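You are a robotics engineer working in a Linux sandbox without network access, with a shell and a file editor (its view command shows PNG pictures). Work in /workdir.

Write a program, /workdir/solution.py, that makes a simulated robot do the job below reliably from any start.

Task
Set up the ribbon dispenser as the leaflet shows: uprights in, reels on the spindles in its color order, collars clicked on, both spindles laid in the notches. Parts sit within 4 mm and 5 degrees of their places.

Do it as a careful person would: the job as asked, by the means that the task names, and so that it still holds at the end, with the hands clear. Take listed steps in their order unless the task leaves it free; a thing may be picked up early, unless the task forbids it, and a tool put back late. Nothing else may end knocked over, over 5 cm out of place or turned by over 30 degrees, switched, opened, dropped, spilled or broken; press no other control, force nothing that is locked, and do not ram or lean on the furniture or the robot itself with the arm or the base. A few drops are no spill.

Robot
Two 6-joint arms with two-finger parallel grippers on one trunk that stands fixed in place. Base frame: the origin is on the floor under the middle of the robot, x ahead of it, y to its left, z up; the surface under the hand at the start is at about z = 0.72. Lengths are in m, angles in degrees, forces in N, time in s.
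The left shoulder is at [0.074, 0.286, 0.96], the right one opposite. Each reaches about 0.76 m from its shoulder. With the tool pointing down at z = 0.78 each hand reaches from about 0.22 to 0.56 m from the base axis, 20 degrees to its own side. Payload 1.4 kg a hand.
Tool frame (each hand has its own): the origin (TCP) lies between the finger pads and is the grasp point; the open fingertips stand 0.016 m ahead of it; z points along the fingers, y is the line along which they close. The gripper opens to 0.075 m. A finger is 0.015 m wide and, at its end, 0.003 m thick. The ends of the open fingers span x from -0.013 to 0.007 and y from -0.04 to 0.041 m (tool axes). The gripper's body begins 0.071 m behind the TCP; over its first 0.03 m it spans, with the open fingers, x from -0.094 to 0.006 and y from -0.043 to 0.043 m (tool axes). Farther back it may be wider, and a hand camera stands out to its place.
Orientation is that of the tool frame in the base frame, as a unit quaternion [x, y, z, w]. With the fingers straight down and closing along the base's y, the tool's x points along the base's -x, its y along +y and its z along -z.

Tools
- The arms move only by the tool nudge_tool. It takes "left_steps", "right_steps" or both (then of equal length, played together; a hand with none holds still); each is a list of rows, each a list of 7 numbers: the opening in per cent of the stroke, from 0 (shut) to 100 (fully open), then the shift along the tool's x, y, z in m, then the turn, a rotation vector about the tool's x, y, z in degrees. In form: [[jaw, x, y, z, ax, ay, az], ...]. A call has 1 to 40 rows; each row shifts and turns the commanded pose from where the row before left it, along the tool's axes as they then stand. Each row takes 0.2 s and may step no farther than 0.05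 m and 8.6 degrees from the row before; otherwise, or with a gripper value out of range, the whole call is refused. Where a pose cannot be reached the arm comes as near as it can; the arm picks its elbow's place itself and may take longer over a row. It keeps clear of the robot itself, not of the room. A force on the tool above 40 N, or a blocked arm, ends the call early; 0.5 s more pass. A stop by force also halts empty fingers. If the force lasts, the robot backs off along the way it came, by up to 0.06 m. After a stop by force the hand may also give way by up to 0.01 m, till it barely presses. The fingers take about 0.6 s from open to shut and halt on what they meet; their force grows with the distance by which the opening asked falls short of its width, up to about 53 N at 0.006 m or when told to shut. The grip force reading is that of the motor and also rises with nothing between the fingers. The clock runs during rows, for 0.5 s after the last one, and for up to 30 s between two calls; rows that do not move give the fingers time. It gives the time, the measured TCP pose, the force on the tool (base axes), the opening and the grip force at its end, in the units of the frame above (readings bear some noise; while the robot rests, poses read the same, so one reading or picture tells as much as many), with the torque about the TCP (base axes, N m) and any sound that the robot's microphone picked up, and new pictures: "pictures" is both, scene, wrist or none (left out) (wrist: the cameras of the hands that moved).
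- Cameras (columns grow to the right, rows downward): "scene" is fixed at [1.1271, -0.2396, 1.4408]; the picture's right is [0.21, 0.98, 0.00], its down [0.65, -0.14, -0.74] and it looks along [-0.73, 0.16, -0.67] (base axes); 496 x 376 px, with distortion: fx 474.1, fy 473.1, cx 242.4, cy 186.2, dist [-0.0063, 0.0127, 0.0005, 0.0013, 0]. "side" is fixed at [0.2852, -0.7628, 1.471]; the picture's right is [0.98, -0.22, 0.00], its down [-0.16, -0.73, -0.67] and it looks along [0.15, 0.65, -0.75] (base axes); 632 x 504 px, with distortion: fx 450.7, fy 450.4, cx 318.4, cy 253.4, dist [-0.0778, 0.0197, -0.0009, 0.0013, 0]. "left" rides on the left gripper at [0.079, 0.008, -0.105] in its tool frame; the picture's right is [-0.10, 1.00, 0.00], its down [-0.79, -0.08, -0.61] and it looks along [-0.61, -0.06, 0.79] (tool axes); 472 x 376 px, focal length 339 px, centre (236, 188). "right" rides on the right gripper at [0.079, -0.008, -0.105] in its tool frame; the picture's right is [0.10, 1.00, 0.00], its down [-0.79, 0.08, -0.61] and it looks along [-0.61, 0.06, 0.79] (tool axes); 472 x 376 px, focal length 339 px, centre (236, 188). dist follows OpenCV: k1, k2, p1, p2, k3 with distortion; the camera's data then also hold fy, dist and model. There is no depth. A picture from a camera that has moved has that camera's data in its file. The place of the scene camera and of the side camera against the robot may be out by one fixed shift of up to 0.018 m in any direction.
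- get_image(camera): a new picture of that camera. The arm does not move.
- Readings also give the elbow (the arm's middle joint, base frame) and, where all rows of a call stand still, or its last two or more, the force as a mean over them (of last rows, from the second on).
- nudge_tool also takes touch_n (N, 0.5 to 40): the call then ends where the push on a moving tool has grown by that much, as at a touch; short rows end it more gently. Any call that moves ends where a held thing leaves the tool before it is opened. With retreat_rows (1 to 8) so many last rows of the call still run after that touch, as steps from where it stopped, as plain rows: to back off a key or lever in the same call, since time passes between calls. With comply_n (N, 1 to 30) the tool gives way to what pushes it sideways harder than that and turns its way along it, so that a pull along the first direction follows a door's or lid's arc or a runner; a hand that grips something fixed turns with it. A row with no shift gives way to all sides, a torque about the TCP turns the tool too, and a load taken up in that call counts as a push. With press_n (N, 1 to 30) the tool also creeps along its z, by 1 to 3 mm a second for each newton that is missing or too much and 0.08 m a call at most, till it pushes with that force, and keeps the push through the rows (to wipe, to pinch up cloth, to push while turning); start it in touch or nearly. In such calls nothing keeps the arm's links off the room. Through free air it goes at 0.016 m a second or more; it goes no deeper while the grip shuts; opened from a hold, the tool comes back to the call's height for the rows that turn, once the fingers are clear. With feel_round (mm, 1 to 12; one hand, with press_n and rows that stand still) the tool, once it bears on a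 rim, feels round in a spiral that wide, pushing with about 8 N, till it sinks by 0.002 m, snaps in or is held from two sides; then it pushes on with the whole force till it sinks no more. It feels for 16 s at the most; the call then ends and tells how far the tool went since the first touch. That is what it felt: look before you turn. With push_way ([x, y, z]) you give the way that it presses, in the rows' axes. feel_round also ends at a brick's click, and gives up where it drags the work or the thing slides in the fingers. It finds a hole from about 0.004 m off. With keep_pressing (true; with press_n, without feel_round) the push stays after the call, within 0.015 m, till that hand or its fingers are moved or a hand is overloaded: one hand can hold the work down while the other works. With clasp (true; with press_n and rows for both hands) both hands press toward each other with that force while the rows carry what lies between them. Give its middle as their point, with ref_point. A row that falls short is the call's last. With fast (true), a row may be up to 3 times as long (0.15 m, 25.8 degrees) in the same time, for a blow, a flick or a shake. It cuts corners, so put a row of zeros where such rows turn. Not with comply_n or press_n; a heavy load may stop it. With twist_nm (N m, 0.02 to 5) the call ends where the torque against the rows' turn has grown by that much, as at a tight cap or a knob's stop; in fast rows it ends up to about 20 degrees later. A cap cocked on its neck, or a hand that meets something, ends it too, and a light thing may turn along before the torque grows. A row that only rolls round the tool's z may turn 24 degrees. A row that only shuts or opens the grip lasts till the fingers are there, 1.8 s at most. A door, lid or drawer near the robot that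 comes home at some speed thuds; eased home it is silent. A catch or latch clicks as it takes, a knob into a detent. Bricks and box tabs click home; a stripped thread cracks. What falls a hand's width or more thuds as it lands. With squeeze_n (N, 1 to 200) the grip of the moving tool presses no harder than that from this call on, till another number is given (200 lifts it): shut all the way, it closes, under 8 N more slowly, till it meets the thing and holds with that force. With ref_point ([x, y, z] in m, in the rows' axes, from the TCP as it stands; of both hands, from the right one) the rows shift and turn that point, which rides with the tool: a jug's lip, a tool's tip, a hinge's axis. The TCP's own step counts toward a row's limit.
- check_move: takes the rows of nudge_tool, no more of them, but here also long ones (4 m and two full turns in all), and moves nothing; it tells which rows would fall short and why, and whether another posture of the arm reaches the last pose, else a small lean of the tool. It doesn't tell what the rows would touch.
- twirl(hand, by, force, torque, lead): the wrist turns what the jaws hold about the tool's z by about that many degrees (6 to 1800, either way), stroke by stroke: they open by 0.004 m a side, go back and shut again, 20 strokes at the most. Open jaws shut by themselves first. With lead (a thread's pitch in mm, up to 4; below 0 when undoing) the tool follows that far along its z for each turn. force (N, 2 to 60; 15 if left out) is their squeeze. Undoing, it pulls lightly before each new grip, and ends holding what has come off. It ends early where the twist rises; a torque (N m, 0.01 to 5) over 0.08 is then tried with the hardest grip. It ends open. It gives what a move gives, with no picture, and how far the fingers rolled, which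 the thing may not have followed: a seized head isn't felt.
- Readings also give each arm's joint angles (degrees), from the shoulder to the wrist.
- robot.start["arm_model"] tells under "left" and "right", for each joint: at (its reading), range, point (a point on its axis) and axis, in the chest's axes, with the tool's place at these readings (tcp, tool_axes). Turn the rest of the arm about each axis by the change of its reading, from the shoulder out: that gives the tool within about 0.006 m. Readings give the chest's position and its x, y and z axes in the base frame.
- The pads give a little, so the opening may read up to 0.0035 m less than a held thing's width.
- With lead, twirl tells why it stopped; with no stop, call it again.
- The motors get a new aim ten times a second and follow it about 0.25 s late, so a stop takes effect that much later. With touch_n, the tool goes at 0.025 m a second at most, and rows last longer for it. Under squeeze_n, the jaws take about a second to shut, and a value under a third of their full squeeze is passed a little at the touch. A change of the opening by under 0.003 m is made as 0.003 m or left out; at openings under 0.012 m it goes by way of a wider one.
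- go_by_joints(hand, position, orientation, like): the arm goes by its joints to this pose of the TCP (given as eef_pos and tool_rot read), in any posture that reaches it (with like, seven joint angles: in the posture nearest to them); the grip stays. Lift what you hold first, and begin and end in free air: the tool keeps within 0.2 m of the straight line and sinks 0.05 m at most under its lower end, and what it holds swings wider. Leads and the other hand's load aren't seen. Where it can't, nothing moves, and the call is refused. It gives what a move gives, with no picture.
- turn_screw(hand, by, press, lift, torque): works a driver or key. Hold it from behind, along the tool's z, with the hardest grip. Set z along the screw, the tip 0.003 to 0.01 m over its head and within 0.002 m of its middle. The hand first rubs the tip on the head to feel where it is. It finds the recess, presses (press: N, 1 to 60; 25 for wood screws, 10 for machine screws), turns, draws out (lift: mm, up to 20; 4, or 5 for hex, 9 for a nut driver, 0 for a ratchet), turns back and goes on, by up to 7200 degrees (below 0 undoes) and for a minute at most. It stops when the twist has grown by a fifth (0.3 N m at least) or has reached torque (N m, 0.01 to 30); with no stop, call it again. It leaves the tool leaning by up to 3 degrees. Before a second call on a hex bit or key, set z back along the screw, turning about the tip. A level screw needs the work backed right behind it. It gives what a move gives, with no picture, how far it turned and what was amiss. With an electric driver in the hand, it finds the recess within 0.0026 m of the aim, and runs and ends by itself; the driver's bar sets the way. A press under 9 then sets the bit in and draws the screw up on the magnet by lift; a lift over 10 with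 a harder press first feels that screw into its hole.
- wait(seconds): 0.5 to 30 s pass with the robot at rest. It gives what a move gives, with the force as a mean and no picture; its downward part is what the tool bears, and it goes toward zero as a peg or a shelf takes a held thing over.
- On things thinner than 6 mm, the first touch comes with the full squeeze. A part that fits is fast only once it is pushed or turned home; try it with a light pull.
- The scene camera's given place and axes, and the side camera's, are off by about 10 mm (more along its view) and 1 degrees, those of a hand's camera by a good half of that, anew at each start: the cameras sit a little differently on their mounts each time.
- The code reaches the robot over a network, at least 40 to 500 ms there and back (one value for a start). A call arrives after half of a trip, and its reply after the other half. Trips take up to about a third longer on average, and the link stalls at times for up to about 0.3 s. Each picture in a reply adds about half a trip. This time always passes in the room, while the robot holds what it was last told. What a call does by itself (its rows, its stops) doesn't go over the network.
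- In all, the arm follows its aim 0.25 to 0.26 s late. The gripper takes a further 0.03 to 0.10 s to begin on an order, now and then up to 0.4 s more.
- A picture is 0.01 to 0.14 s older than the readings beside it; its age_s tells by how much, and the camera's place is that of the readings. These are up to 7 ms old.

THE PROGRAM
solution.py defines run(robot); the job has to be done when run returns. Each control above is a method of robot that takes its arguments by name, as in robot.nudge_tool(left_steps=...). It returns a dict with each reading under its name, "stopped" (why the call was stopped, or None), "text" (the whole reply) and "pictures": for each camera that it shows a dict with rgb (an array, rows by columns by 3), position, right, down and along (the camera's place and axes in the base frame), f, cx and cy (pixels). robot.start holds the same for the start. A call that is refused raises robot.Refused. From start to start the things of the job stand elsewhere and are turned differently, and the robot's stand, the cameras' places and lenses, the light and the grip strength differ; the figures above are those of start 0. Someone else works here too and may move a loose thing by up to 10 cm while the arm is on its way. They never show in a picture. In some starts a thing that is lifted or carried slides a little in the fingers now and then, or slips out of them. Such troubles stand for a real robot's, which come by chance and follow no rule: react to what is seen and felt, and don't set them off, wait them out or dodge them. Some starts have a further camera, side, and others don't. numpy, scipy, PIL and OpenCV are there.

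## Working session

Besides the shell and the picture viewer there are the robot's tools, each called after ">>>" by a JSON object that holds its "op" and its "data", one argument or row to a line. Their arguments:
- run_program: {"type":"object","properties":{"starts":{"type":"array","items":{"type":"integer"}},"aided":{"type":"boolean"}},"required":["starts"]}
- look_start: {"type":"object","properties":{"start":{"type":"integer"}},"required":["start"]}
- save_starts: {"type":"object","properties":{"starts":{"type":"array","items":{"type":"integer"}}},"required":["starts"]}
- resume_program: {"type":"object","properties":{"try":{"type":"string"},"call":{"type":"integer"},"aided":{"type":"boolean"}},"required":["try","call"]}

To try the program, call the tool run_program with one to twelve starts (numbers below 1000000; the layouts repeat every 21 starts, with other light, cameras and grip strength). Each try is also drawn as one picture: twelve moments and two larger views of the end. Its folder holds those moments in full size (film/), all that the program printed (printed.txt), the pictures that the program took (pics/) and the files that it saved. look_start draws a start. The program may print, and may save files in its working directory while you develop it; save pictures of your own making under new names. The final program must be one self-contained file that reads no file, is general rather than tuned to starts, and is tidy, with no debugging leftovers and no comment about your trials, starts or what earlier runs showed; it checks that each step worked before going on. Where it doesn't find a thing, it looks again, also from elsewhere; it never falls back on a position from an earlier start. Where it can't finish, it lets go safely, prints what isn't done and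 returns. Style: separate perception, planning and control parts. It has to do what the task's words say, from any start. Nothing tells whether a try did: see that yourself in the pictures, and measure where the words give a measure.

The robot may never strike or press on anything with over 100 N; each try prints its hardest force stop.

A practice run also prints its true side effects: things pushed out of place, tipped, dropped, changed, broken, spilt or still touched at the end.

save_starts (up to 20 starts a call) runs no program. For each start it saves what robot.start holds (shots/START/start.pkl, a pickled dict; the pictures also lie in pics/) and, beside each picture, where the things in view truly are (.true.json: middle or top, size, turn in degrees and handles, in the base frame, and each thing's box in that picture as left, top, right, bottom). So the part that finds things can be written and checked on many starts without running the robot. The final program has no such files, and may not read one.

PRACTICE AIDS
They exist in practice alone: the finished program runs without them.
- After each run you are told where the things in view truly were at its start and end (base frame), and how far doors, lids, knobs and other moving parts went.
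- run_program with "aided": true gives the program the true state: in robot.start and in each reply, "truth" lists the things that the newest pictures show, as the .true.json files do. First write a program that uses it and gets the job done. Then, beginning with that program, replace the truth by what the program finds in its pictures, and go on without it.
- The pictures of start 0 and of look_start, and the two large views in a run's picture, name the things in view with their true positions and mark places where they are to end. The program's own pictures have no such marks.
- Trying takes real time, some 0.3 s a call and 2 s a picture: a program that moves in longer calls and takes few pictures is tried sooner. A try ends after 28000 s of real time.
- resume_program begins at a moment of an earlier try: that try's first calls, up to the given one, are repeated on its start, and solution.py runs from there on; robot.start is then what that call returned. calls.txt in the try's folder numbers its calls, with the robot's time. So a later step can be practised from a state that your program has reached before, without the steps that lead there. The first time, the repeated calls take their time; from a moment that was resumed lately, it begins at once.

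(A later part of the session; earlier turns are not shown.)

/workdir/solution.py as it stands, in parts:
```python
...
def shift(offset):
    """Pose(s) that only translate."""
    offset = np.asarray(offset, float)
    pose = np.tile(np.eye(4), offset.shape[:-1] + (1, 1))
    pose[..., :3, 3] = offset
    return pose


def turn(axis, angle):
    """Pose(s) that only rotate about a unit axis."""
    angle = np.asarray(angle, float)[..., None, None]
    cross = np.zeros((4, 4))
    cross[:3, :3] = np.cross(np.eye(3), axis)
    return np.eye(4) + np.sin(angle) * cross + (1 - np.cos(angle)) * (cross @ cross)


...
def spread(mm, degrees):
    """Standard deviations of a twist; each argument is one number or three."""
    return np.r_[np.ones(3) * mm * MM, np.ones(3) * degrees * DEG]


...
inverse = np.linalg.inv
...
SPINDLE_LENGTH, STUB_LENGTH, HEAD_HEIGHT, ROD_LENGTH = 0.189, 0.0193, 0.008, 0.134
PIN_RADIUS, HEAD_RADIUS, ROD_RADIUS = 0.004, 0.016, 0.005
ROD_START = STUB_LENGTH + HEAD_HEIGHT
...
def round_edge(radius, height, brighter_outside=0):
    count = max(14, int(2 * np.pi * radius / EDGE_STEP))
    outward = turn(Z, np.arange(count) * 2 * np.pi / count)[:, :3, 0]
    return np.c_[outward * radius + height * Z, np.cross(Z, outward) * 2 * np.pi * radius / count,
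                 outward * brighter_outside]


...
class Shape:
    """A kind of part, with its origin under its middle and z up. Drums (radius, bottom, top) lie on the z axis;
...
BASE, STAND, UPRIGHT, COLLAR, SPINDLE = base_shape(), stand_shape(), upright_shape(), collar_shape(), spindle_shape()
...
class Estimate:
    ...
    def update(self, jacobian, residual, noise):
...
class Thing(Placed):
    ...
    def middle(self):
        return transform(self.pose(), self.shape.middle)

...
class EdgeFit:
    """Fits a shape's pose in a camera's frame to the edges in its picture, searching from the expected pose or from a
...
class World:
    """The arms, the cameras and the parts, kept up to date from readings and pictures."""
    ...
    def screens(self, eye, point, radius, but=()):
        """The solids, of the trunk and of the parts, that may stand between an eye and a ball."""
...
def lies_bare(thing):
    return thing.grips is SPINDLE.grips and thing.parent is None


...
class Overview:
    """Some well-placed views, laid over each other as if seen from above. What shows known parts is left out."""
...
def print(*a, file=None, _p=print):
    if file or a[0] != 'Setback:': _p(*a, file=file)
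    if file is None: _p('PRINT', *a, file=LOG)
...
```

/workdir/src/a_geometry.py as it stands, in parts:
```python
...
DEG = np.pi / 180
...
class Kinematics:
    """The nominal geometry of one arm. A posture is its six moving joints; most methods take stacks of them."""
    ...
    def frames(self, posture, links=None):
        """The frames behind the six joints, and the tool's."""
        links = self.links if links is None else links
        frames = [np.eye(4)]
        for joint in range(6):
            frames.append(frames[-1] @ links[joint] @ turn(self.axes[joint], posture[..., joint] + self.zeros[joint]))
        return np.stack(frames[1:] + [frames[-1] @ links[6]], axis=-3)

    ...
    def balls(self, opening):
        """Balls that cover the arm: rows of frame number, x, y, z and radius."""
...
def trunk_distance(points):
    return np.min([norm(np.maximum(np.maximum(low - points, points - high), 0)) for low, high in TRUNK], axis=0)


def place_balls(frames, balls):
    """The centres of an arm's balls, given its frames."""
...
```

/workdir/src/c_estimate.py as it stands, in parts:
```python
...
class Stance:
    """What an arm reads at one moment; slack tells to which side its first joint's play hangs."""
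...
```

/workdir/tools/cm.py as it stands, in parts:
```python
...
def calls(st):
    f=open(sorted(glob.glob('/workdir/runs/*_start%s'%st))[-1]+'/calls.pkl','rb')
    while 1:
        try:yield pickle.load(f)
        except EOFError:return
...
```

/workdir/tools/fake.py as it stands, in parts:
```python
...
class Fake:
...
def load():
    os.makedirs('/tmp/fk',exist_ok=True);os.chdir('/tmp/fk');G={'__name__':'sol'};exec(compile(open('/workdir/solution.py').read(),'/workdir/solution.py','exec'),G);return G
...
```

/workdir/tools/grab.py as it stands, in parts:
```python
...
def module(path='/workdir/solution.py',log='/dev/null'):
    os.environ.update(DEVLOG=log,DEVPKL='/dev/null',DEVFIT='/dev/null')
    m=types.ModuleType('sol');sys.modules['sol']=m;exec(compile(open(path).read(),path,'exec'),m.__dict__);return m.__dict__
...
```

View /workdir/v/a.jpg

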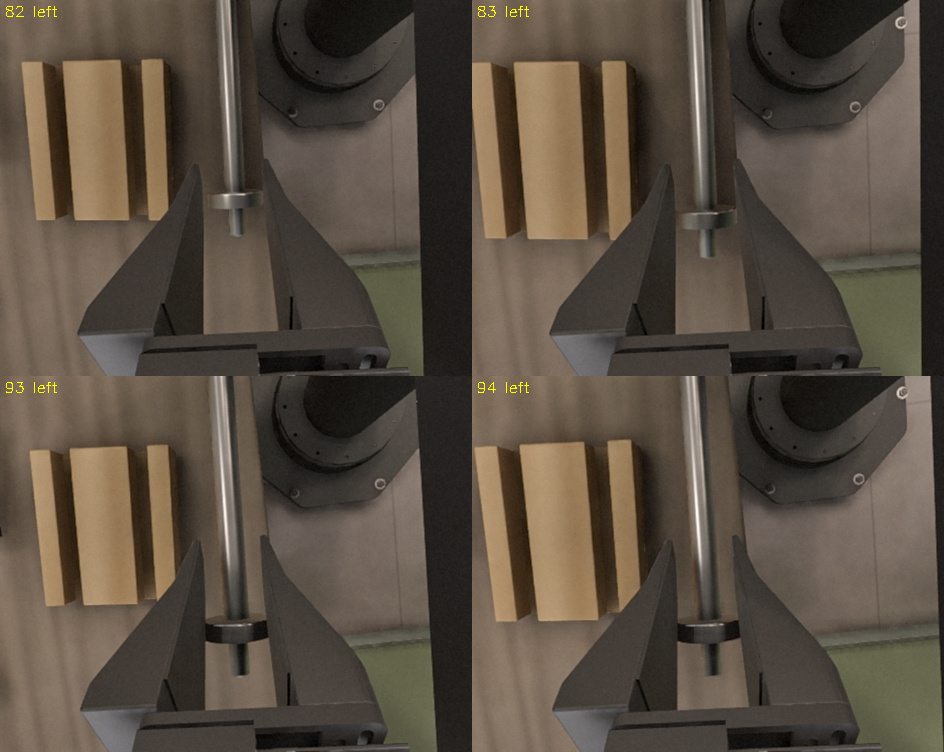

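```bash
cd /workdir && sed -n '/^class Overview/,$p' src/e_find.py; sed -n '/^def stripe_pairs/,/^class Fingers/p' src/c_estimate.py; cat tools/t55.py
```

```text
class Overview:
    """Some well-placed views, laid over each other as if seen from above. What shows known parts is left out."""

    LEAST_SHARE = {**World.LEAST_SHARE, "upright": 0.66, "spindle": 0.63}

    def __init__(self, world, views):
        self.world, self.views = world, views
        for camera in {view.camera for view in views} - set(world.table_tones):
            tones = [table_tone(view) for view in views if view.camera is camera]
            world.table_tones[camera] = np.median(tones, axis=0).astype(np.float32)

    def map_of(self, tone, points, unseen=0.0):
        """How much a certain tone shows at each of some rows of points, from 0 to 1."""
        total, weight = np.full(points.shape[:2], 0.1 * unseen), 0.1
        for view in self.views:
            pixels, sights = view.pixels(points), view.pose()[:3, 3] - points
            wood, stands = self.world.backdrops(view)
            telling = sample(view.open * (wood | (stands & (tone != "stand"))), pixels, cv2.INTER_NEAREST, cv2.BORDER_CONSTANT)
            weights = (sights[..., 2] / norm(sights)) ** 3 * telling
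            total += weights * sample(self.world.likeness(view, tone), pixels)
            weight += weights
        return np.float32(total / weight)

    def rests(self, thing):
        """Placings where the outline of a part that rests as it was laid out best matches its tone."""
        shape, (rest, height, yaws, sigmas) = thing.shape, RESTS[thing.shape.kind]
        reach = int(shape.radius / GRID_CELL) + 7
        offsets = np.arange(-reach, reach + 1) * GRID_CELL
        cells = np.stack(np.meshgrid(offsets, offsets, height + np.arange(-4, 5, 2) * MM, indexing="ij"), axis=-1)
        outline = distance_from(shape.solids @ inverse(rest), cells).min(axis=2) < 0
        inward, outward = ndimage.distance_transform_edt(outline), ndimage.distance_transform_edt(~outline)
        rim, surround = outline & (inward <= 7), (outward > 1) & (outward <= 5)
        template = np.float32(rim / rim.sum() - surround / surround.sum())
        likeness = self.map_of(thing.tone, GRID + height * Z)
        scores = np.array([cv2.filter2D(likeness, -1, cv2.warpAffine(
            template, cv2.getRotationMatrix2D((reach, reach), yaw / DEG, 1), template.shape)) for yaw in yaws])
        return [(shift(GRID[cell]) @ turn(Z, yaws[scores[:, cell[0], cell[1]].argmax()]) @ rest, sigmas, None)
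                for cell in peaks(scores.max(axis=0) * self.open_table(), 30 if shape is SPINDLE else 5, 0.02, 0.15)]

    def tumbles(self, thing):
        """Placings, turned any way, in which a fallen part's body best fills the space where its tone shows, and lies
        low without reaching into the table or another part."""
        cell, dice, shape = 2 * GRID_CELL, np.random.default_rng(0), thing.shape
        space = GRID[::2, ::2, None] + np.outer(np.arange(-cell, 0.11, cell), Z)
        tone = self.map_of(thing.tone, space.reshape(len(space), -1, 3), UNTOLD).reshape(space.shape[:3])
        tone *= self.world.room.distance(space) > 0.025
        tone[..., 0] = -4
        for other in self.world.things:
            near = norm(space - other.middle()) < other.shape.radius
            tone[near] = np.where(distance_from(other.solids(), space[near]) > -3 * MM, tone[near], -4)
        body = dice.uniform(-shape.radius, shape.radius, (50000, 3))
        body = body[distance_from(shape.solids, body + shape.middle) < 0][:120]

        def fill(places, turns):
            points = places[:, None] + body @ turns.swapaxes(1, 2) - space[0, 0, 0]
            tones = ndimage.map_coordinates(tone, np.moveaxis(points, -1, 0) / cell, order=1, mode="nearest")
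            return tones.mean(axis=1) - 2 * (places[:, 2] - TABLE)

        odds = np.clip(ndimage.gaussian_filter(tone, 1).ravel() - 0.4, 1e-3, 1) ** 3
        turns = Rotation.from_quat(dice.standard_normal((20000, 4))).as_matrix()
        places = dice.choice(space.reshape(-1, 3), len(turns), p=odds / odds.sum())
        places -= np.einsum("nab,nb->na", turns, dice.choice(body, len(turns)))
        kept = np.argsort(-fill(places, turns))[:400]
        places, turns, scores = places[kept], turns[kept], fill(places[kept], turns[kept])
        for step in np.geomspace(8 * MM, 0.7 * MM, 120):
            moved = places + dice.normal(0, step, places.shape)
            turned = Rotation.from_rotvec(dice.normal(0, step / shape.radius, places.shape)).as_matrix() @ turns
            trial = fill(moved, turned)
            better = trial > scores
            places[better], turns[better], scores[better] = moved[better], turned[better], trial[better]
        poses = shift(places)
        poses[:, :3, :3] = turns
        for _ in range(8):
            best = scores.argmax()
            scores[(norm(places - places[best]) < 0.012) & (turns[:, :, 2] @ turns[best, :, 2] > 0.94)] = -np.inf
            yield poses[best] @ shift(-shape.middle), spread([2, 2, 10], 2) if shape is SPINDLE else spread(3, 5), None

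    def rolls(self, spindle):
        """Placings of a full spindle that lies where the colours of its first and fourth reels show side by side."""
        spots = [[GRID[cell] for cell in peaks(cv2.blur(self.map_of(reel.tone, GRID + 0.045 * Z), (11, 11)), 4, 0.04, 0.2)]
                 for reel in self.world.reels_on(spindle)[::3]]
        return [(pose, spread([12, 5, 5], [6, 5, 0]), None)
                for first, fourth in itertools.product(*spots) if abs(norm(fourth - first) - 3 * REEL_HEIGHT) < 0.025
                for pose in shift(np.outer([0, BASE_HEIGHT], Z))
                @ table_poses(spindle, first + 0.7 * (fourth - first), np.arctan2(*(fourth - first)[[1, 0]]))]

    def open_table(self):
        room = self.world.room
        return room.distance(GRID) > 0.012 if room.bare.any() else True

    def evidence(self, thing):
        """The share of a part's outline that the nearest views show where it is supposed to be. Of a standing spindle
        with reels, the top reel counts."""
        views = sorted(self.views, key=lambda view: norm(view.pose()[:3, 3] - thing.middle()))
        views = [view for view in views if view.shows(view.pixels(thing.middle()[None, None])).all()]
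        if lies_bare(thing) or lies_full(thing):
            cov = slack_about(thing, thing.pose() @ shift(SPINDLE.middle), thing.sigmas[:3] / MM, thing.sigmas[3:] / DEG)
            views = [view for view in views if view.stance][:4]
            pose, share = self.world.trace(views, thing, cov) if views else (thing.pose(), None)
            thing.correct(twist_between(thing.pose(), pose))
            return share or 0.0
        found = amount = 0.0
        for view in views:
            if amount < 3 * len(thing.shape.skin) + 250:
                fit, _ = self.world.fit(view, [thing, *self.world.reels_on(thing)][-1])
                found, amount = found + fit.share * fit.amount, amount + fit.amount
        return found / (amount + 5)

    def choose(self, thing, placings):
        """Put a part where there is most evidence for it, if there is enough, out of placings (pose, uncertainty,
        parent) of which the likelier come first."""
        before, best, most = (thing.local, thing.sigmas, thing.parent), None, self.LEAST_SHARE[thing.shape.kind]
        for placing in placings:
            thing.place(*placing)
            share = self.evidence(thing)
            if share > most + 0.03 * (best is not None):
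                best, most = (thing.local, thing.sigmas, thing.parent), share
            if most > 0.85:
                break
        thing.place(*(best or before))
        thing.lost = best is None
        for view in self.views if best else ():
            self.world.recall(view)
            self.world.track(view, thing)
        thing.misses, thing.confirmed = 0, True
        return not thing.lost

    def find(self, thing, seats):
        """Look for a part: first in the given seats (pose, uncertainty, parent), then wherever it may lie."""
        if self.choose(thing, seats):
            return True
        if is_full(thing):
            return self.choose(thing, self.rolls(thing))
        if thing.shape.kind == "reel":
            fits = [fit for view in self.views for colour, fit in spot_reels(view) if colour == thing.tone]
            if self.choose(thing, [(fit.view.pose() @ fit.pose, spread(4, 3), None) for fit in fits]):
                return True
        return self.choose(thing, self.rests(thing)) or self.choose(thing, list(self.tumbles(thing)))

    def bare_table(self):
        """The cells of the table on which the hands' cameras saw nothing large but parts of the kit."""
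        free = blocked = 0
        for view in self.views:
            if view.stance:
                warmth = cv2.GaussianBlur(view.warmth, (0, 0), 1.3) - self.world.table_tones[view.camera][1:].sum()
                table = (warmth > -0.11) | cv2.dilate(self.world.covered(view, self.world.things), np.ones((9, 9)))
                patches, _ = ndimage.label(ndimage.binary_opening(table & view.open, np.ones((5, 5))))
                large = np.bincount(patches.ravel()) > 0.05 * patches.size
                table = cv2.morphologyEx(np.uint8(large[patches] & (patches > 0)), cv2.MORPH_CLOSE, np.ones((7, 7)))
                pixels = view.pixels(self.world.room.floor)
                shown, passed = view.shows(pixels), sample(table, pixels, cv2.INTER_NEAREST) > 0
                free, blocked = free + (shown & passed), blocked + (shown & ~passed)
        return ~ndimage.binary_opening(3 * free <= blocked, np.ones((5, 5)))


def calibrate(world, views):
    """From the first views of the table, find the reels, and by them the errors of the arms and the cameras."""
    for arm in world.arms:
        find_mount(arm, [view for view in views if view.camera is arm])
    sightings, accepted = [sighting for view in views for sighting in spot_reels(view)], []
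    for colour, reel in world.reels.items():
        fits = [fit for name, fit in sightings if name == colour]
        if fits:
            places = np.array([(fit.view.pose() @ fit.prior)[:3, 3] for fit in fits])
            agree = cdist(places, places) < 0.06
            group = agree[(agree @ [fit.share ** 4 * fit.amount for fit in fits]).argmax()]
            reel.place(shift(places[group].mean(axis=0)), spread([25, 25, 0.1], 0.1))
            accepted += [(reel, fit) for fit, agrees in zip(fits, group) if agrees]
    for view in views:
        world.recall(view)
        for reel, fit in accepted:
            if fit.view is view:
                world.take_fit(reel, fit)
    # The views are used once more, now that the cameras are placed well enough for finer fits.
    world.estimate.cov *= 6
    for view in views:
        world.recall(view)
        world.watch(view)
def stripe_pairs():
    """A bare spindle mirrors the table at its sides, and shows only as a cool stripe. These are pairs of points, on the
    stripe and beside it; each point is given across the line of sight, toward the eye and along the spindle."""
    head, tip = STUB_LENGTH + HEAD_HEIGHT / 2, SPINDLE_LENGTH
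    pairs = [[[0, 0, z], [side * 0.009, 0, z]] for z in np.linspace(ROD_START + 0.012, tip - 0.006, 20) for side in (-1, 1)]
    pairs += 3 * [[[side * 0.009, 0, head], [side * 0.022, 0, head]] for side in (-1, 1)]
    pairs += [np.outer([end - way * gap, end + way * gap], Z)
              for end, way in ((0, -1), (tip, 1)) for gap in (0.003, 0.005, 0.008)]
    return np.array(pairs)


def ribbon_pairs(level):
    """Such pairs of points on and beside the ribbon of a reel that has so many others between it and the head."""
    middle, pairs = (ROD_START + (level + 0.5) * (REEL_HEIGHT + 0.4 * MM)) * Z, []
    for side, gap, place in itertools.product((-1, 1), (0, 3 * MM), (-1, 0, 1)):
        outward, rim = unit(0.8 * place * X + Y), middle + side * REEL_HEIGHT / 2 * Z
        pairs.append([middle + side * (RIBBON_RADIUS + way * (gap + 2 * MM)) * X + place * 7 * MM * Z for way in (-1, 1)])
        pairs.append([rim + RIBBON_RADIUS * outward - side * (gap + 6 * MM) * Z, rim + REEL_RADIUS * outward + side * gap * Z])
    return np.array(pairs)


def trace_spindle(sights, pose, cov):
    """The pose of a spindle, near a given one, under which most pairs of points show their contrast, and the share of
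    those that do; None if too few are in view. A sight is a view, an image of it, pairs and the solids that may hide them."""
    def points(view, pairs, steps):
        across, toward, along = pairs.reshape(-1, 3).T[..., None]
        axes = unit((Z + np.cross(steps[:, 3:], Z)) @ pose[:3, :3].T)[:, None]
        line = transform(pose, steps[:, :3])[:, None] + axes * along
        aside = unit(np.cross(axes, line - view.pose()[:3, 3]))
        return line + across * aside + toward * np.cross(axes, aside)

    free = [~hidden(view.pose()[:3, 3], points(view, pairs, np.zeros((1, 6)))[0, ::2], screens)
            for view, _, pairs, screens in sights]
    mean, scatter, stiffness, dice = np.zeros(6), cov, np.linalg.pinv(cov, 1e-9), np.random.default_rng(0)
    for _ in range(7):
        steps = np.r_[np.zeros((1, 6)), dice.multivariate_normal(mean, scatter, 600, check_valid="ignore")]
        found = amount = telling = 0
        for (view, image, pairs, _), unhidden in zip(sights, free):
            pixels = view.pixels(points(view, pairs, steps))
            values, shown = np.atleast_3d(sample(image, pixels)), view.shows(pixels)
            contrasts = np.clip(np.fmax.reduce(values[:, ::2] - values[:, 1::2], axis=2) - 0.2, 0, 1)
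            shown = shown[:, ::2] & shown[:, 1::2] & unhidden
            found = found + np.sum(np.nan_to_num(contrasts, nan=UNTOLD) * shown, axis=1)
            amount, telling = amount + shown.sum(axis=1), telling + np.sum(shown & np.isfinite(contrasts), axis=1)
        shares = found / (np.maximum(amount, 0.9 * amount[0]) + 5)
        best = np.argsort(0.004 * np.sum(steps @ stiffness * steps, axis=1) - shares)[:40]
        mean, scatter = steps[best].mean(axis=0), 1.2 * np.cov(steps[best].T) + 0.05 * scatter
    return pose @ from_twist(mean), shares[best].mean() if telling[best].mean() > 20 else None


class Fingers:
# survey only: spindle finds
from grab import *
for run in [os.path.abspath(a) for a in sys.argv[1:]]:
    G=module();f=Fake(run,G,22);out=[]
    def stop(s):
        w=s.world;print(run.split('start')[-1],'lost',[t.name for t in w.lost()],*[G['true_error'](t) for t in w.all('spindle')],sorted(out)[::-1][:5],flush=True);raise End
    ev=G['Overview'].evidence
    def e(o,t):
        r=ev(o,t)
        if t.name=='spindle':out.append(round(float(r),2))
        return r
    G['Overview'].evidence=e;G['Lookout'].search=stop
    try:G['run'](f)
    except End:pass
```

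```bash
cd /workdir/tools && cat > t58.py <<'E'
"""head edge evidence, own vs reversed, on replay"""
from grab import *
for run in [os.path.abspath(a) for a in sys.argv[1:]]:
    G=module(run+'/solution.py');f=Fake(run,G,1e9,True);globals().update({k:v for k,v in G.items() if k not in('print','__name__','run')})
    HEAD=Shape("head",[round_edge(HEAD_RADIUS,STUB_LENGTH),round_edge(HEAD_RADIUS,ROD_START)],drums=[(HEAD_RADIUS,STUB_LENGTH,ROD_START)])
    out=[]
    def both(w,views,s):
        o=[]
        for pose in (s.pose(),shift(s.middle())@turn(Z,np.pi)@shift(-s.middle())@s.pose()):
            fits=[EdgeFit(v,HEAD,inverse(v.pose())@pose,np.diag(spread([2.5,2.5,6],0)**2),w.screens(v.pose()[:3,3],s.middle(),SPINDLE.radius,[s])@v.pose()) for v in views if v.stance]
            a=sum(x.amount for x in fits);o.append('%.2f/%d'%(sum(x.share*x.amount for x in fits)/(a+1e-9),a))
        return ' '.join(o)
    ch=Overview.choose
    def choose(o,t,p):
        r=ch(o,t,p)
        if r and lies_bare(t):out.append('S[%s]'%both(o.world,o.views,t))
        return r
    Overview.choose=choose;ts=World.track_stripe
    def st(w,v,s):
        r=ts(w,v,s);out.append('[%s]'%both(w,[v],s));return r
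    World.track_stripe=st
    def stop(*a):raise End
    G['STAGES']['collars clicked on']=stop
    try:G['run'](f)
    except End:pass
    print(run.split('start')[-1],*out,flush=True)
E
(timeout 570 python3 t58.py ../runs/023_start{154,148,149,151,158,159} > /tmp/a.txt 2>&1 &); timeout 570 python3 t58.py ../runs/022_start{133,137,146} ../runs/023_start{160,162,163,166} > /tmp/b.txt 2>&1; sleep 5; cat /tmp/a.txt /tmp/b.txt
```

```text
Stopped, because cannot find the spindle. Not done: reels on the spindles; collars clicked on; spindles laid in the notches.
154 S[0.84/218 0.44/228] S[0.35/103 0.78/229] [0.00/0 0.64/50] [0.00/0 0.56/51] [0.00/0 0.12/41] [0.00/0 0.32/42] [0.25/57 0.15/70] [0.43/44 0.13/70]
148 S[0.82/244 0.44/264] S[0.78/186 0.43/108] [0.78/67 0.00/0] [0.63/49 0.12/25] S[0.65/215 0.38/200] [0.68/70 0.00/0] [0.57/69 0.00/0] [0.81/54 0.34/43] [0.52/72 0.32/51] [0.76/56 0.29/56] [0.58/54 0.21/57] [0.68/55 0.38/51] [0.64/70 0.26/70] [0.84/66 0.20/45] [0.40/60 0.22/54] [0.53/53 0.18/56] [0.72/58 0.18/56] [0.00/0 0.31/51] [0.00/0 0.44/40]
133 S[0.84/196 0.43/221] S[0.77/205 0.40/102] [0.63/60 0.25/39] [0.61/61 0.00/0] [0.00/0 0.40/72] [0.00/0 0.22/54] [0.00/0 0.24/51] [0.75/55 0.27/56] [0.83/54 0.43/58] [0.00/0 0.38/43] [0.00/0 0.32/51]
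Stopped, because a pose was out of reach. Not done: uprights in; reels on the spindles; collars clicked on; spindles laid in the notches.
137 S[0.78/275 0.40/241] S[0.17/47 0.17/52] [0.09/60 0.00/0] [0.02/60 0.00/0] S[0.13/82 0.13/114] [0.44/58 0.00/0] [0.26/46 0.00/0] S[0.15/149 0.03/141] [0.28/54 0.00/0] [0.32/33 0.00/0] [0.24/55 0.00/0] [0.23/46 0.00/0] [0.16/64 0.00/0] [0.21/58 0.00/0]
146 S[0.60/199 0.30/232] S[0.78/185 0.36/246] [0.68/70 0.00/0] [0.61/62 0.00/0] [0.73/69 0.35/64] [0.76/68 0.19/70]
160 S[0.80/162 0.50/228] S[0.87/237 0.46/142] [0.90/72 0.42/46] [0.79/70 0.28/54] [0.72/70 0.24/55] [0.79/52 0.36/54] [0.00/0 0.26/44] [0.00/0 0.19/55] S[0.72/111 0.32/110] [0.00/0 0.37/46] [0.00/0 0.56/37] [0.63/63 0.42/49] [0.65/53 0.33/18]
162 S[0.82/239 0.32/185] S[0.52/115 0.39/116] [0.68/46 0.35/68] [0.68/55 0.45/68] [0.69/52 0.24/68] [0.75/38 0.36/56] [0.21/60 0.26/70] [0.19/62 0.14/21] [0.10/60 0.08/57] [0.40/59 0.26/55] [0.69/62 0.20/15] [0.53/56 0.16/46] [0.00/0 0.15/57] [0.00/0 0.25/42]
```

```bash
cd /workdir && sed -n '/^class Stance/,/^class Arm/p' src/c_estimate.py; python3 - <<'E'
import pickle,glob
for p in sorted(glob.glob('runs/02[23]_start*/calls.pkl')):
    f=open(p,'rb');n=-1;o=[]
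    while 1:
        try:name,k,r=pickle.load(f)
        except EOFError:break
        n+=1
        for h in('left','right'):
            s=k.get(h+'_steps')
            if s and s[-1][0]>0 and r[h+'_grip_force']>3:o.append('#%d cmd%.1f w%.1f g%.0f'%(n,s[-1][0]*.75,r[h+'_width']*1e3,r[h+'_grip_force']))
    if o:print(p[14:17],len(o),o[:5])
E
./s 148 72 80 lack | cut -c1-200; ./s 160 90 97 lack| cut -c1-200;  ./s 158 158 166 lack | cut -c1-260
```

```text
class Stance:
    """What an arm reads at one moment; slack tells to which side its first joint's play hangs."""

    def __init__(self, hand, reply, slack):
        self.posture = np.delete(reply[hand + "_joint angles"], 2) * DEG
        self.tool = shift(reply[hand + "_eef_pos"])
        self.tool[:3, :3] = Rotation.from_quat(reply[hand + "_tool_rot"]).as_matrix()
        self.opening = reply[hand + "_width"]
        self.force = np.array(reply[hand + "_ft_force"])
        self.slack = slack


class Arm:
154 18 ['#85 cmd27.0 w26.2 g50', '#86 cmd27.0 w26.1 g49', '#87 cmd27.0 w26.1 g48', '#88 cmd27.0 w26.1 g48', '#89 cmd27.0 w26.0 g49']

#72 l 10 [416 125 795] F[-0 -0 0] w27 PIC
#73 l 6 [423 123 773] F[-1 0 0] w27 PIC
#74 l 5 [434 125 760] F[-0 1 0] w27 
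#75 l 4 [439 124 750] F[-0 0 1] w27 
#76 l 4 [442 124 742] F[-4 0 3] w27 
#77 l 2 [442 124 742] F[-1 -0 0] w10 g53 
#78 l 9 [440 126 777] F[0 1 -2] w10 g53 PIC
#79 l 30 [405 183 814] F[0 0 -0] w0 g36 PIC stopped in row 13 (left hand): the held thing left the tool
PRINT Setback: the left hand was stopped
LOST spindle

#90 l 6 [389 180 781] F[-0 0 0] w27 PIC
#91 l 5 [388 183 765] F[-1 0 -0] w27 
#92 l 4 [387 186 752] F[4 -2 -0] w27 
#93 l 4 [387 188 744] F[-0 -1 0] w27 
#94 l 2 [387 188 744] F[-0 0 1] w10 g60 
#95 l 9 [387 189 775] F[1 0 -2] w10 g60 PIC
#96 l 29 [391 191 860] F[-0 0 -0] w0 g46 PIC stopped in row 5 (left hand): the held thing left the tool
PRINT Setback: the left hand was stopped
LOST spindle

#158 l 16 [224 24 804] F[0 0 0] w74 PIC
 see teal True 0.94(0.8) n246  err[0.2 1.4 0.1] 
#159 l 6 [224 22 780] F[1 0 0] w74 PIC
 see teal True 0.87(0.5) n249  err[0.2 1.4 0.1] 
#160 l 4 [224 23 765] F[0 -2 0] w74 
#161 l 4 [224 23 764] F[-0 0 0] w74 
PRINT Setback: a pose was out of reach
 PLAN teal w58 at [226.2 33.4 733.1] -0.50 0.4s left pitch 0 h19 direct
#162 l 5 [224 21 797] F[0 -0 -1] w74 PIC
 see teal True 0.92(1.3) n245  err[0.2 1.4 0.1] 
#163 l 6 [224 22 795] F[0 -0 1] w74 PIC
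PRINT Setback: a pose was out of reach
 PLAN teal w58 at [226.2 33.4 733.1] -0.60 0.3s left pitch 0 h19 direct
#164 l 2 [224 22 795] F[1 0 0] w74 PIC
PRINT Setback: a pose was out of reach
 PLAN teal w58 at [226.2 33.4 733.1] -0.77 0.8s left pitch -10 h20 direct
#165 l 7 [226 20 804] F[-0 2 0] w74 PIC
 see teal True 0.94(0.7) n234  err[0.2 1.4 0.1] 
```

```bash
cd /workdir && grep -n "\.force\b" src/[a-i]*.py | grep -v goal | cut -c1-100; python3 - <<'E'
import pickle,glob
f=open('runs/023_start158/calls.pkl','rb')
for n in range(171):
    name,k,r=pickle.load(f)
    if n in(161,163,164,169):
        print(n,[l[:400] for l in r['text'].split('\n') if 'reach' in l],r['left_joint angles'],r['left_eef_pos'],r['left_tool_rot'])
E
grep -n "TRUNK" src/a_geometry.py; sed -n '/^def trunk_distance/,/^$/p' src/a_geometry.py
```

```text
src/c_estimate.py:47:        self.force = np.array(reply[hand + "_ft_force"])
src/f_plan.py:79:        self.sway, self.started, self.attempts, self.force, self.gap, self.pitch = 
161 ["left hand out of reach, approached as far as the arm can: row 2 (row 2: the arm would meet the robot's body; short by 0.005 m and 0.0 degrees)"] [60.0, 35.3, 0.0, 110.8, 32.4, 90.5, -2.9] [0.2244, 0.0233, 0.7646] [0.522, 0.853, -0.003, 0.015]
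163 ["left hand out of reach, approached as far as the arm can: row 2 (row 2: the arm would meet the robot's body; short by 0.005 m and 0.0 degrees)"] [60.0, 31.0, 0.0, 109.0, 38.3, 90.5, -3.0] [0.2244, 0.0228, 0.7954] [0.523, 0.852, -0.003, 0.014]
164 ["left hand out of reach, approached as far as the arm can: row 1 (row 1: the arm would meet the robot's body; short by 0.008 m and 0.0 degrees)"] [60.1, 31.0, 0.0, 109.0, 38.3, 90.5, -3.0] [0.2242, 0.0228, 0.7955] [0.523, 0.852, -0.003, 0.015]
169 [] [60.1, 46.5, 0.0, 98.9, 43.3, 90.9, -2.6] [0.2234, 0.0246, 0.7433] [0.519, 0.851, 0.043, -0.062]
109:TRUNK = (((-0.1, -0.09, 0.0), (0.09, 0.09, 0.8)), ((-0.1, -0.44, 0.785), (0.16, 0.44, 0.856)),
198:    return np.min([norm(np.maximum(np.maximum(low - points, points - high), 0)) for low, high in TRUNK], axis=0)
def trunk_distance(points):
    return np.min([norm(np.maximum(np.maximum(low - points, points - high), 0)) for low, high in TRUNK], axis=0)
```

```bash
cd /workdir && sed -n 100,209p src/a_geometry.py; cd tools; cat > t59.py <<'E'
from grab import *
import glob
G=module();globals().update({k:v for k,v in G.items() if k not in('print','__name__','run')})
for p in sorted(glob.glob('/workdir/runs/0[12][0-9]_start*/calls.pkl')):
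    f=open(p,'rb');n=-1;last=-9
    while 1:
        try:name,k,r=pickle.load(f)
        except Exception:break
        n+=1
        if n==0:st=r
        for l in (r.get('text') or '').split('\n'):
            if "robot's body" in l and 'arm_model' in st and name=='nudge_tool':
                h=l.split()[0];K=Kinematics(h,st);s=Stance(h,r,0);B=K.balls(s.opening);C=place_balls(K.frames(s.posture),B);d=trunk_distance(C)-B[:,4];d[B[:,0]<2]=9;i=d.argmin()
                print(p[14:26],n,h[0],(s.posture/DEG).round(),'d%.0f'%(d[i]*1e3),(B[i]*[1,1e3,1e3,1e3,1e3]).round(),(C[i]*1e3).round())
E
python3 t59.py | tail -20
```

```text
# ======================================================================================================================
# Models: the robot
# ======================================================================================================================

STROKE = 0.075
SHOULDER_OFFSET, UPPER_ARM, FOREARM, WRIST = 0.02, 0.264, 0.2523, 0.074
ELBOW_CRANK = 13.755 * DEG
TOOL_OFFSET = np.array([0.044, 0.0, 0.1663])
# Boxes round the pedestal, the beam that carries the arms and the mast.
TRUNK = (((-0.1, -0.09, 0.0), (0.09, 0.09, 0.8)), ((-0.1, -0.44, 0.785), (0.16, 0.44, 0.856)),
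         ((-0.1, -0.05, 0.8), (0.01, 0.05, 2.0)))

# The outline of the finger on the tool's +y side as its hand's camera sees it: up the back, over the tip and down the
# far edge of the pad. y counts from the pad.
FINGER_OUTLINE = np.array([[6.56, 25.45, -55.98], [6.24, 7.47, -12.21], [6.27, 2.85, 13.66], [6.22, 0.43, 16.43],
                           [-7.36, -0.29, 13.13], [-57.9, 2.55, -45.05]]) * MM
# Cross-sections of a finger: z, least x, thickness. The greatest x is FINGER_FRONT all the way.
FINGER_SECTIONS = np.array([[16, -7, 2.8], [8, -12, 4], [0, -19, 5.4], [-12, -29, 7.5], [-24, -40, 12.5],
                            [-38, -52, 18], [-50, -70, 23], [-58, -92, 26], [-72, -92, 26]]) * MM
FINGER_FRONT, FINGER_TIP = 6.5 * MM, 16.4 * MM


class Kinematics:
    """The nominal geometry of one arm. A posture is its six moving joints; most methods take stacks of them."""

    def __init__(self, hand, start):
        model = start["arm_model"][hand]
        self.side = 1.0 if hand == "right" else -1.0
        self.root = np.array(start["chest position"]) + np.r_[model["point"][0][:2], 0.0]
        self.low, self.high = np.delete(model["range"], 2, axis=0).T * DEG
        self.axes = np.array([self.side * Z, Y, Y, Y, self.side * X, self.side * Z])
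        self.zeros = np.array([0, 0, -ELBOW_CRANK, ELBOW_CRANK, -np.pi / 2, 0])
        self.links = shift([self.root, SHOULDER_OFFSET * X, UPPER_ARM * Z, FOREARM * Z, WRIST * Z, 0 * Z, TOOL_OFFSET])

    def frames(self, posture, links=None):
        """The frames behind the six joints, and the tool's."""
        links = self.links if links is None else links
        frames = [np.eye(4)]
        for joint in range(6):
            frames.append(frames[-1] @ links[joint] @ turn(self.axes[joint], posture[..., joint] + self.zeros[joint]))
        return np.stack(frames[1:] + [frames[-1] @ links[6]], axis=-3)

    def tool(self, posture):
        return self.frames(posture)[..., 6, :, :]

    def solve(self, tool, stretch=1.0):
        """The elbow-up posture(s) for tool pose(s); not a number where the arm would have to stretch further."""
        axes = tool[..., :3, :3]
        wrist = tool[..., :3, 3] - axes @ TOOL_OFFSET - self.root
        bearing = np.arctan2(wrist[..., 1], wrist[..., 0])
        rest = turn(Z, -bearing)[..., :3, :3] @ axes
        pitch = np.arctan2(rest[..., 0, 2], rest[..., 2, 2]) % (2 * np.pi)
        yaw = -np.arcsin(np.clip(rest[..., 1, 2], -1, 1))
        roll = np.arctan2(rest[..., 1, 0], rest[..., 1, 1])
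        out = norm(wrist[..., :2]) - SHOULDER_OFFSET - WRIST * np.sin(pitch)
        up = wrist[..., 2] - WRIST * np.cos(pitch)
        cosine = (out ** 2 + up ** 2 - UPPER_ARM ** 2 - FOREARM ** 2) / (2 * UPPER_ARM * FOREARM)
        bend = np.arccos(np.clip(cosine, -1, 1))
        shoulder = np.arctan2(out, up) - np.arctan2(FOREARM * np.sin(bend), UPPER_ARM + FOREARM * np.cos(bend))
        elbow = bend + ELBOW_CRANK
        posture = np.stack([self.side * bearing, shoulder, elbow, pitch - shoulder - elbow,
                            np.pi / 2 + self.side * yaw, self.side * roll], axis=-1)
        return np.where((np.abs(cosine) < stretch)[..., None], posture, np.nan)

    def leeway(self, posture):
        """How far a posture is from the joints' stops and from those where the arm loses a freedom."""
        low = np.maximum(self.low, np.array([-100, -55, 24, -88, 10, -118]) * DEG)
        high = np.minimum(self.high, np.array([100, 110, 165, 88, 170, 118]) * DEG)
        return np.nan_to_num(np.minimum(posture - low, high - posture).min(axis=-1), nan=-1.0)

    def gravity(self, frames):
        """The torque of the arm's own weight about each joint, roughly."""
        masses = ((1, 1.4, UPPER_ARM / 2 * Z), (2, 1.0, FOREARM / 2 * Z), (3, 0.5, np.array([-0.04, 0, 0.06])),
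                  (4, 0.4, 0 * Z), (5, 0.7, np.array([0.006, 0, 0.08])))
        torques = np.zeros(6)
        for link, mass, middle in masses:
            levers = transform(frames[link], middle) - frames[:link + 1, :3, 3]
            axes = np.einsum("jab,jb->ja", frames[:link + 1, :3, :3], self.axes[:link + 1])
            torques[:link + 1] += np.sum(np.cross(levers, -9.81 * mass * Z) * axes, axis=1)
        return torques

    def balls(self, opening):
        """Balls that cover the arm: rows of frame number, x, y, z and radius."""
        rows = [[0, 0, 0, -0.06, 0.045]] + [[1, 0, 0, z, 0.042] for z in np.linspace(0, UPPER_ARM, 7)]
        rows += [[2, -0.058 * (1 - t), 0, FOREARM * t, 0.04] for t in np.linspace(0, 1, 7)]
        rows += [[3, -0.02, 0, 0.035, 0.033], [3, -0.066, 0, 0.07, 0.041], [4, 0, 0, 0, 0.035], [4, 0, 0, 0.03, 0.033]]
        rows += [[6, -0.044, 0, -0.11, 0.033], [6, -0.08, 0, -0.105, 0.021], [6, 0.09, -0.009 * self.side, -0.118, 0.021]]
        rows += [[6, x, -0.005 * self.side, -0.125, 0.011] for x in np.linspace(-0.005, 0.06, 5)]
        rows += [[6, x, y, -0.081, 0.013] for x in np.linspace(-0.083, -0.005, 5) for y in np.linspace(-0.04, 0.04, 5)]
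        for z, back, thickness in FINGER_SECTIONS:
            radius = thickness / 2
            count = int((FINGER_FRONT - back) / max(0.8 * thickness, 0.007)) + 2
            rows += [[6, x, sign * (opening / 2 + radius), min(z, FINGER_TIP - radius), radius] for sign in (-1, 1)
                     for x in np.linspace(back + radius, FINGER_FRONT - radius, count)]
        return np.array(rows)


def trunk_distance(points):
    return np.min([norm(np.maximum(np.maximum(low - points, points - high), 0)) for low, high in TRUNK], axis=0)


def place_balls(frames, balls):
    """The centres of an arm's balls, given its frames."""
    centres = np.empty(frames.shape[:-3] + (len(balls), 3))
    for link in np.unique(balls[:, 0]).astype(int):
        frame, mine = frames[..., link, :3, :], balls[:, 0] == link
        centres[..., mine, :] = balls[mine, 1:4] @ frame[..., :3].swapaxes(-1, -2) + frame[..., None, :, 3]
    return centres


014_start44/ 115 l [ 54.  47.  96.  42.  47. -99.] d10 [  6. -79. -50. -58.  13.] [183. -29. 849.]
022_start137 54 l [ 62.  68.  46.  53.  46. -15.] d29 [  6.   5. -11.  15.   1.] [ 190. -207.  799.]
022_start137 78 l [ 64.  63.  50.  56.  50. -37.] d31 [  6.  -6. -10.  15.   1.] [ 192. -207.  813.]
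022_start137 101 l [ 68.  73.  48.  46.  50. -15.] d4 [  6.  -3. -18. -38.   9.] [ 173. -202.  789.]
022_start137 105 l [67. 66. 64. 26. 49. -7.] d4 [  6.   0. -15. -24.   6.] [ 170. -220.  784.]
023_start158 161 l [ 60.  35. 111.  32.  90.  -3.] d7 [  6.  -7. -50. -72.  13.] [180.  -4. 836.]
023_start158 163 l [ 60.  31. 109.  38.  90.  -3.] d8 [  6.  -7. -50. -58.  13.] [181.  -5. 853.]
023_start158 164 l [ 60.  31. 109.  38.  90.  -3.] d8 [  6.  -7. -50. -58.  13.] [181.  -5. 853.]
```

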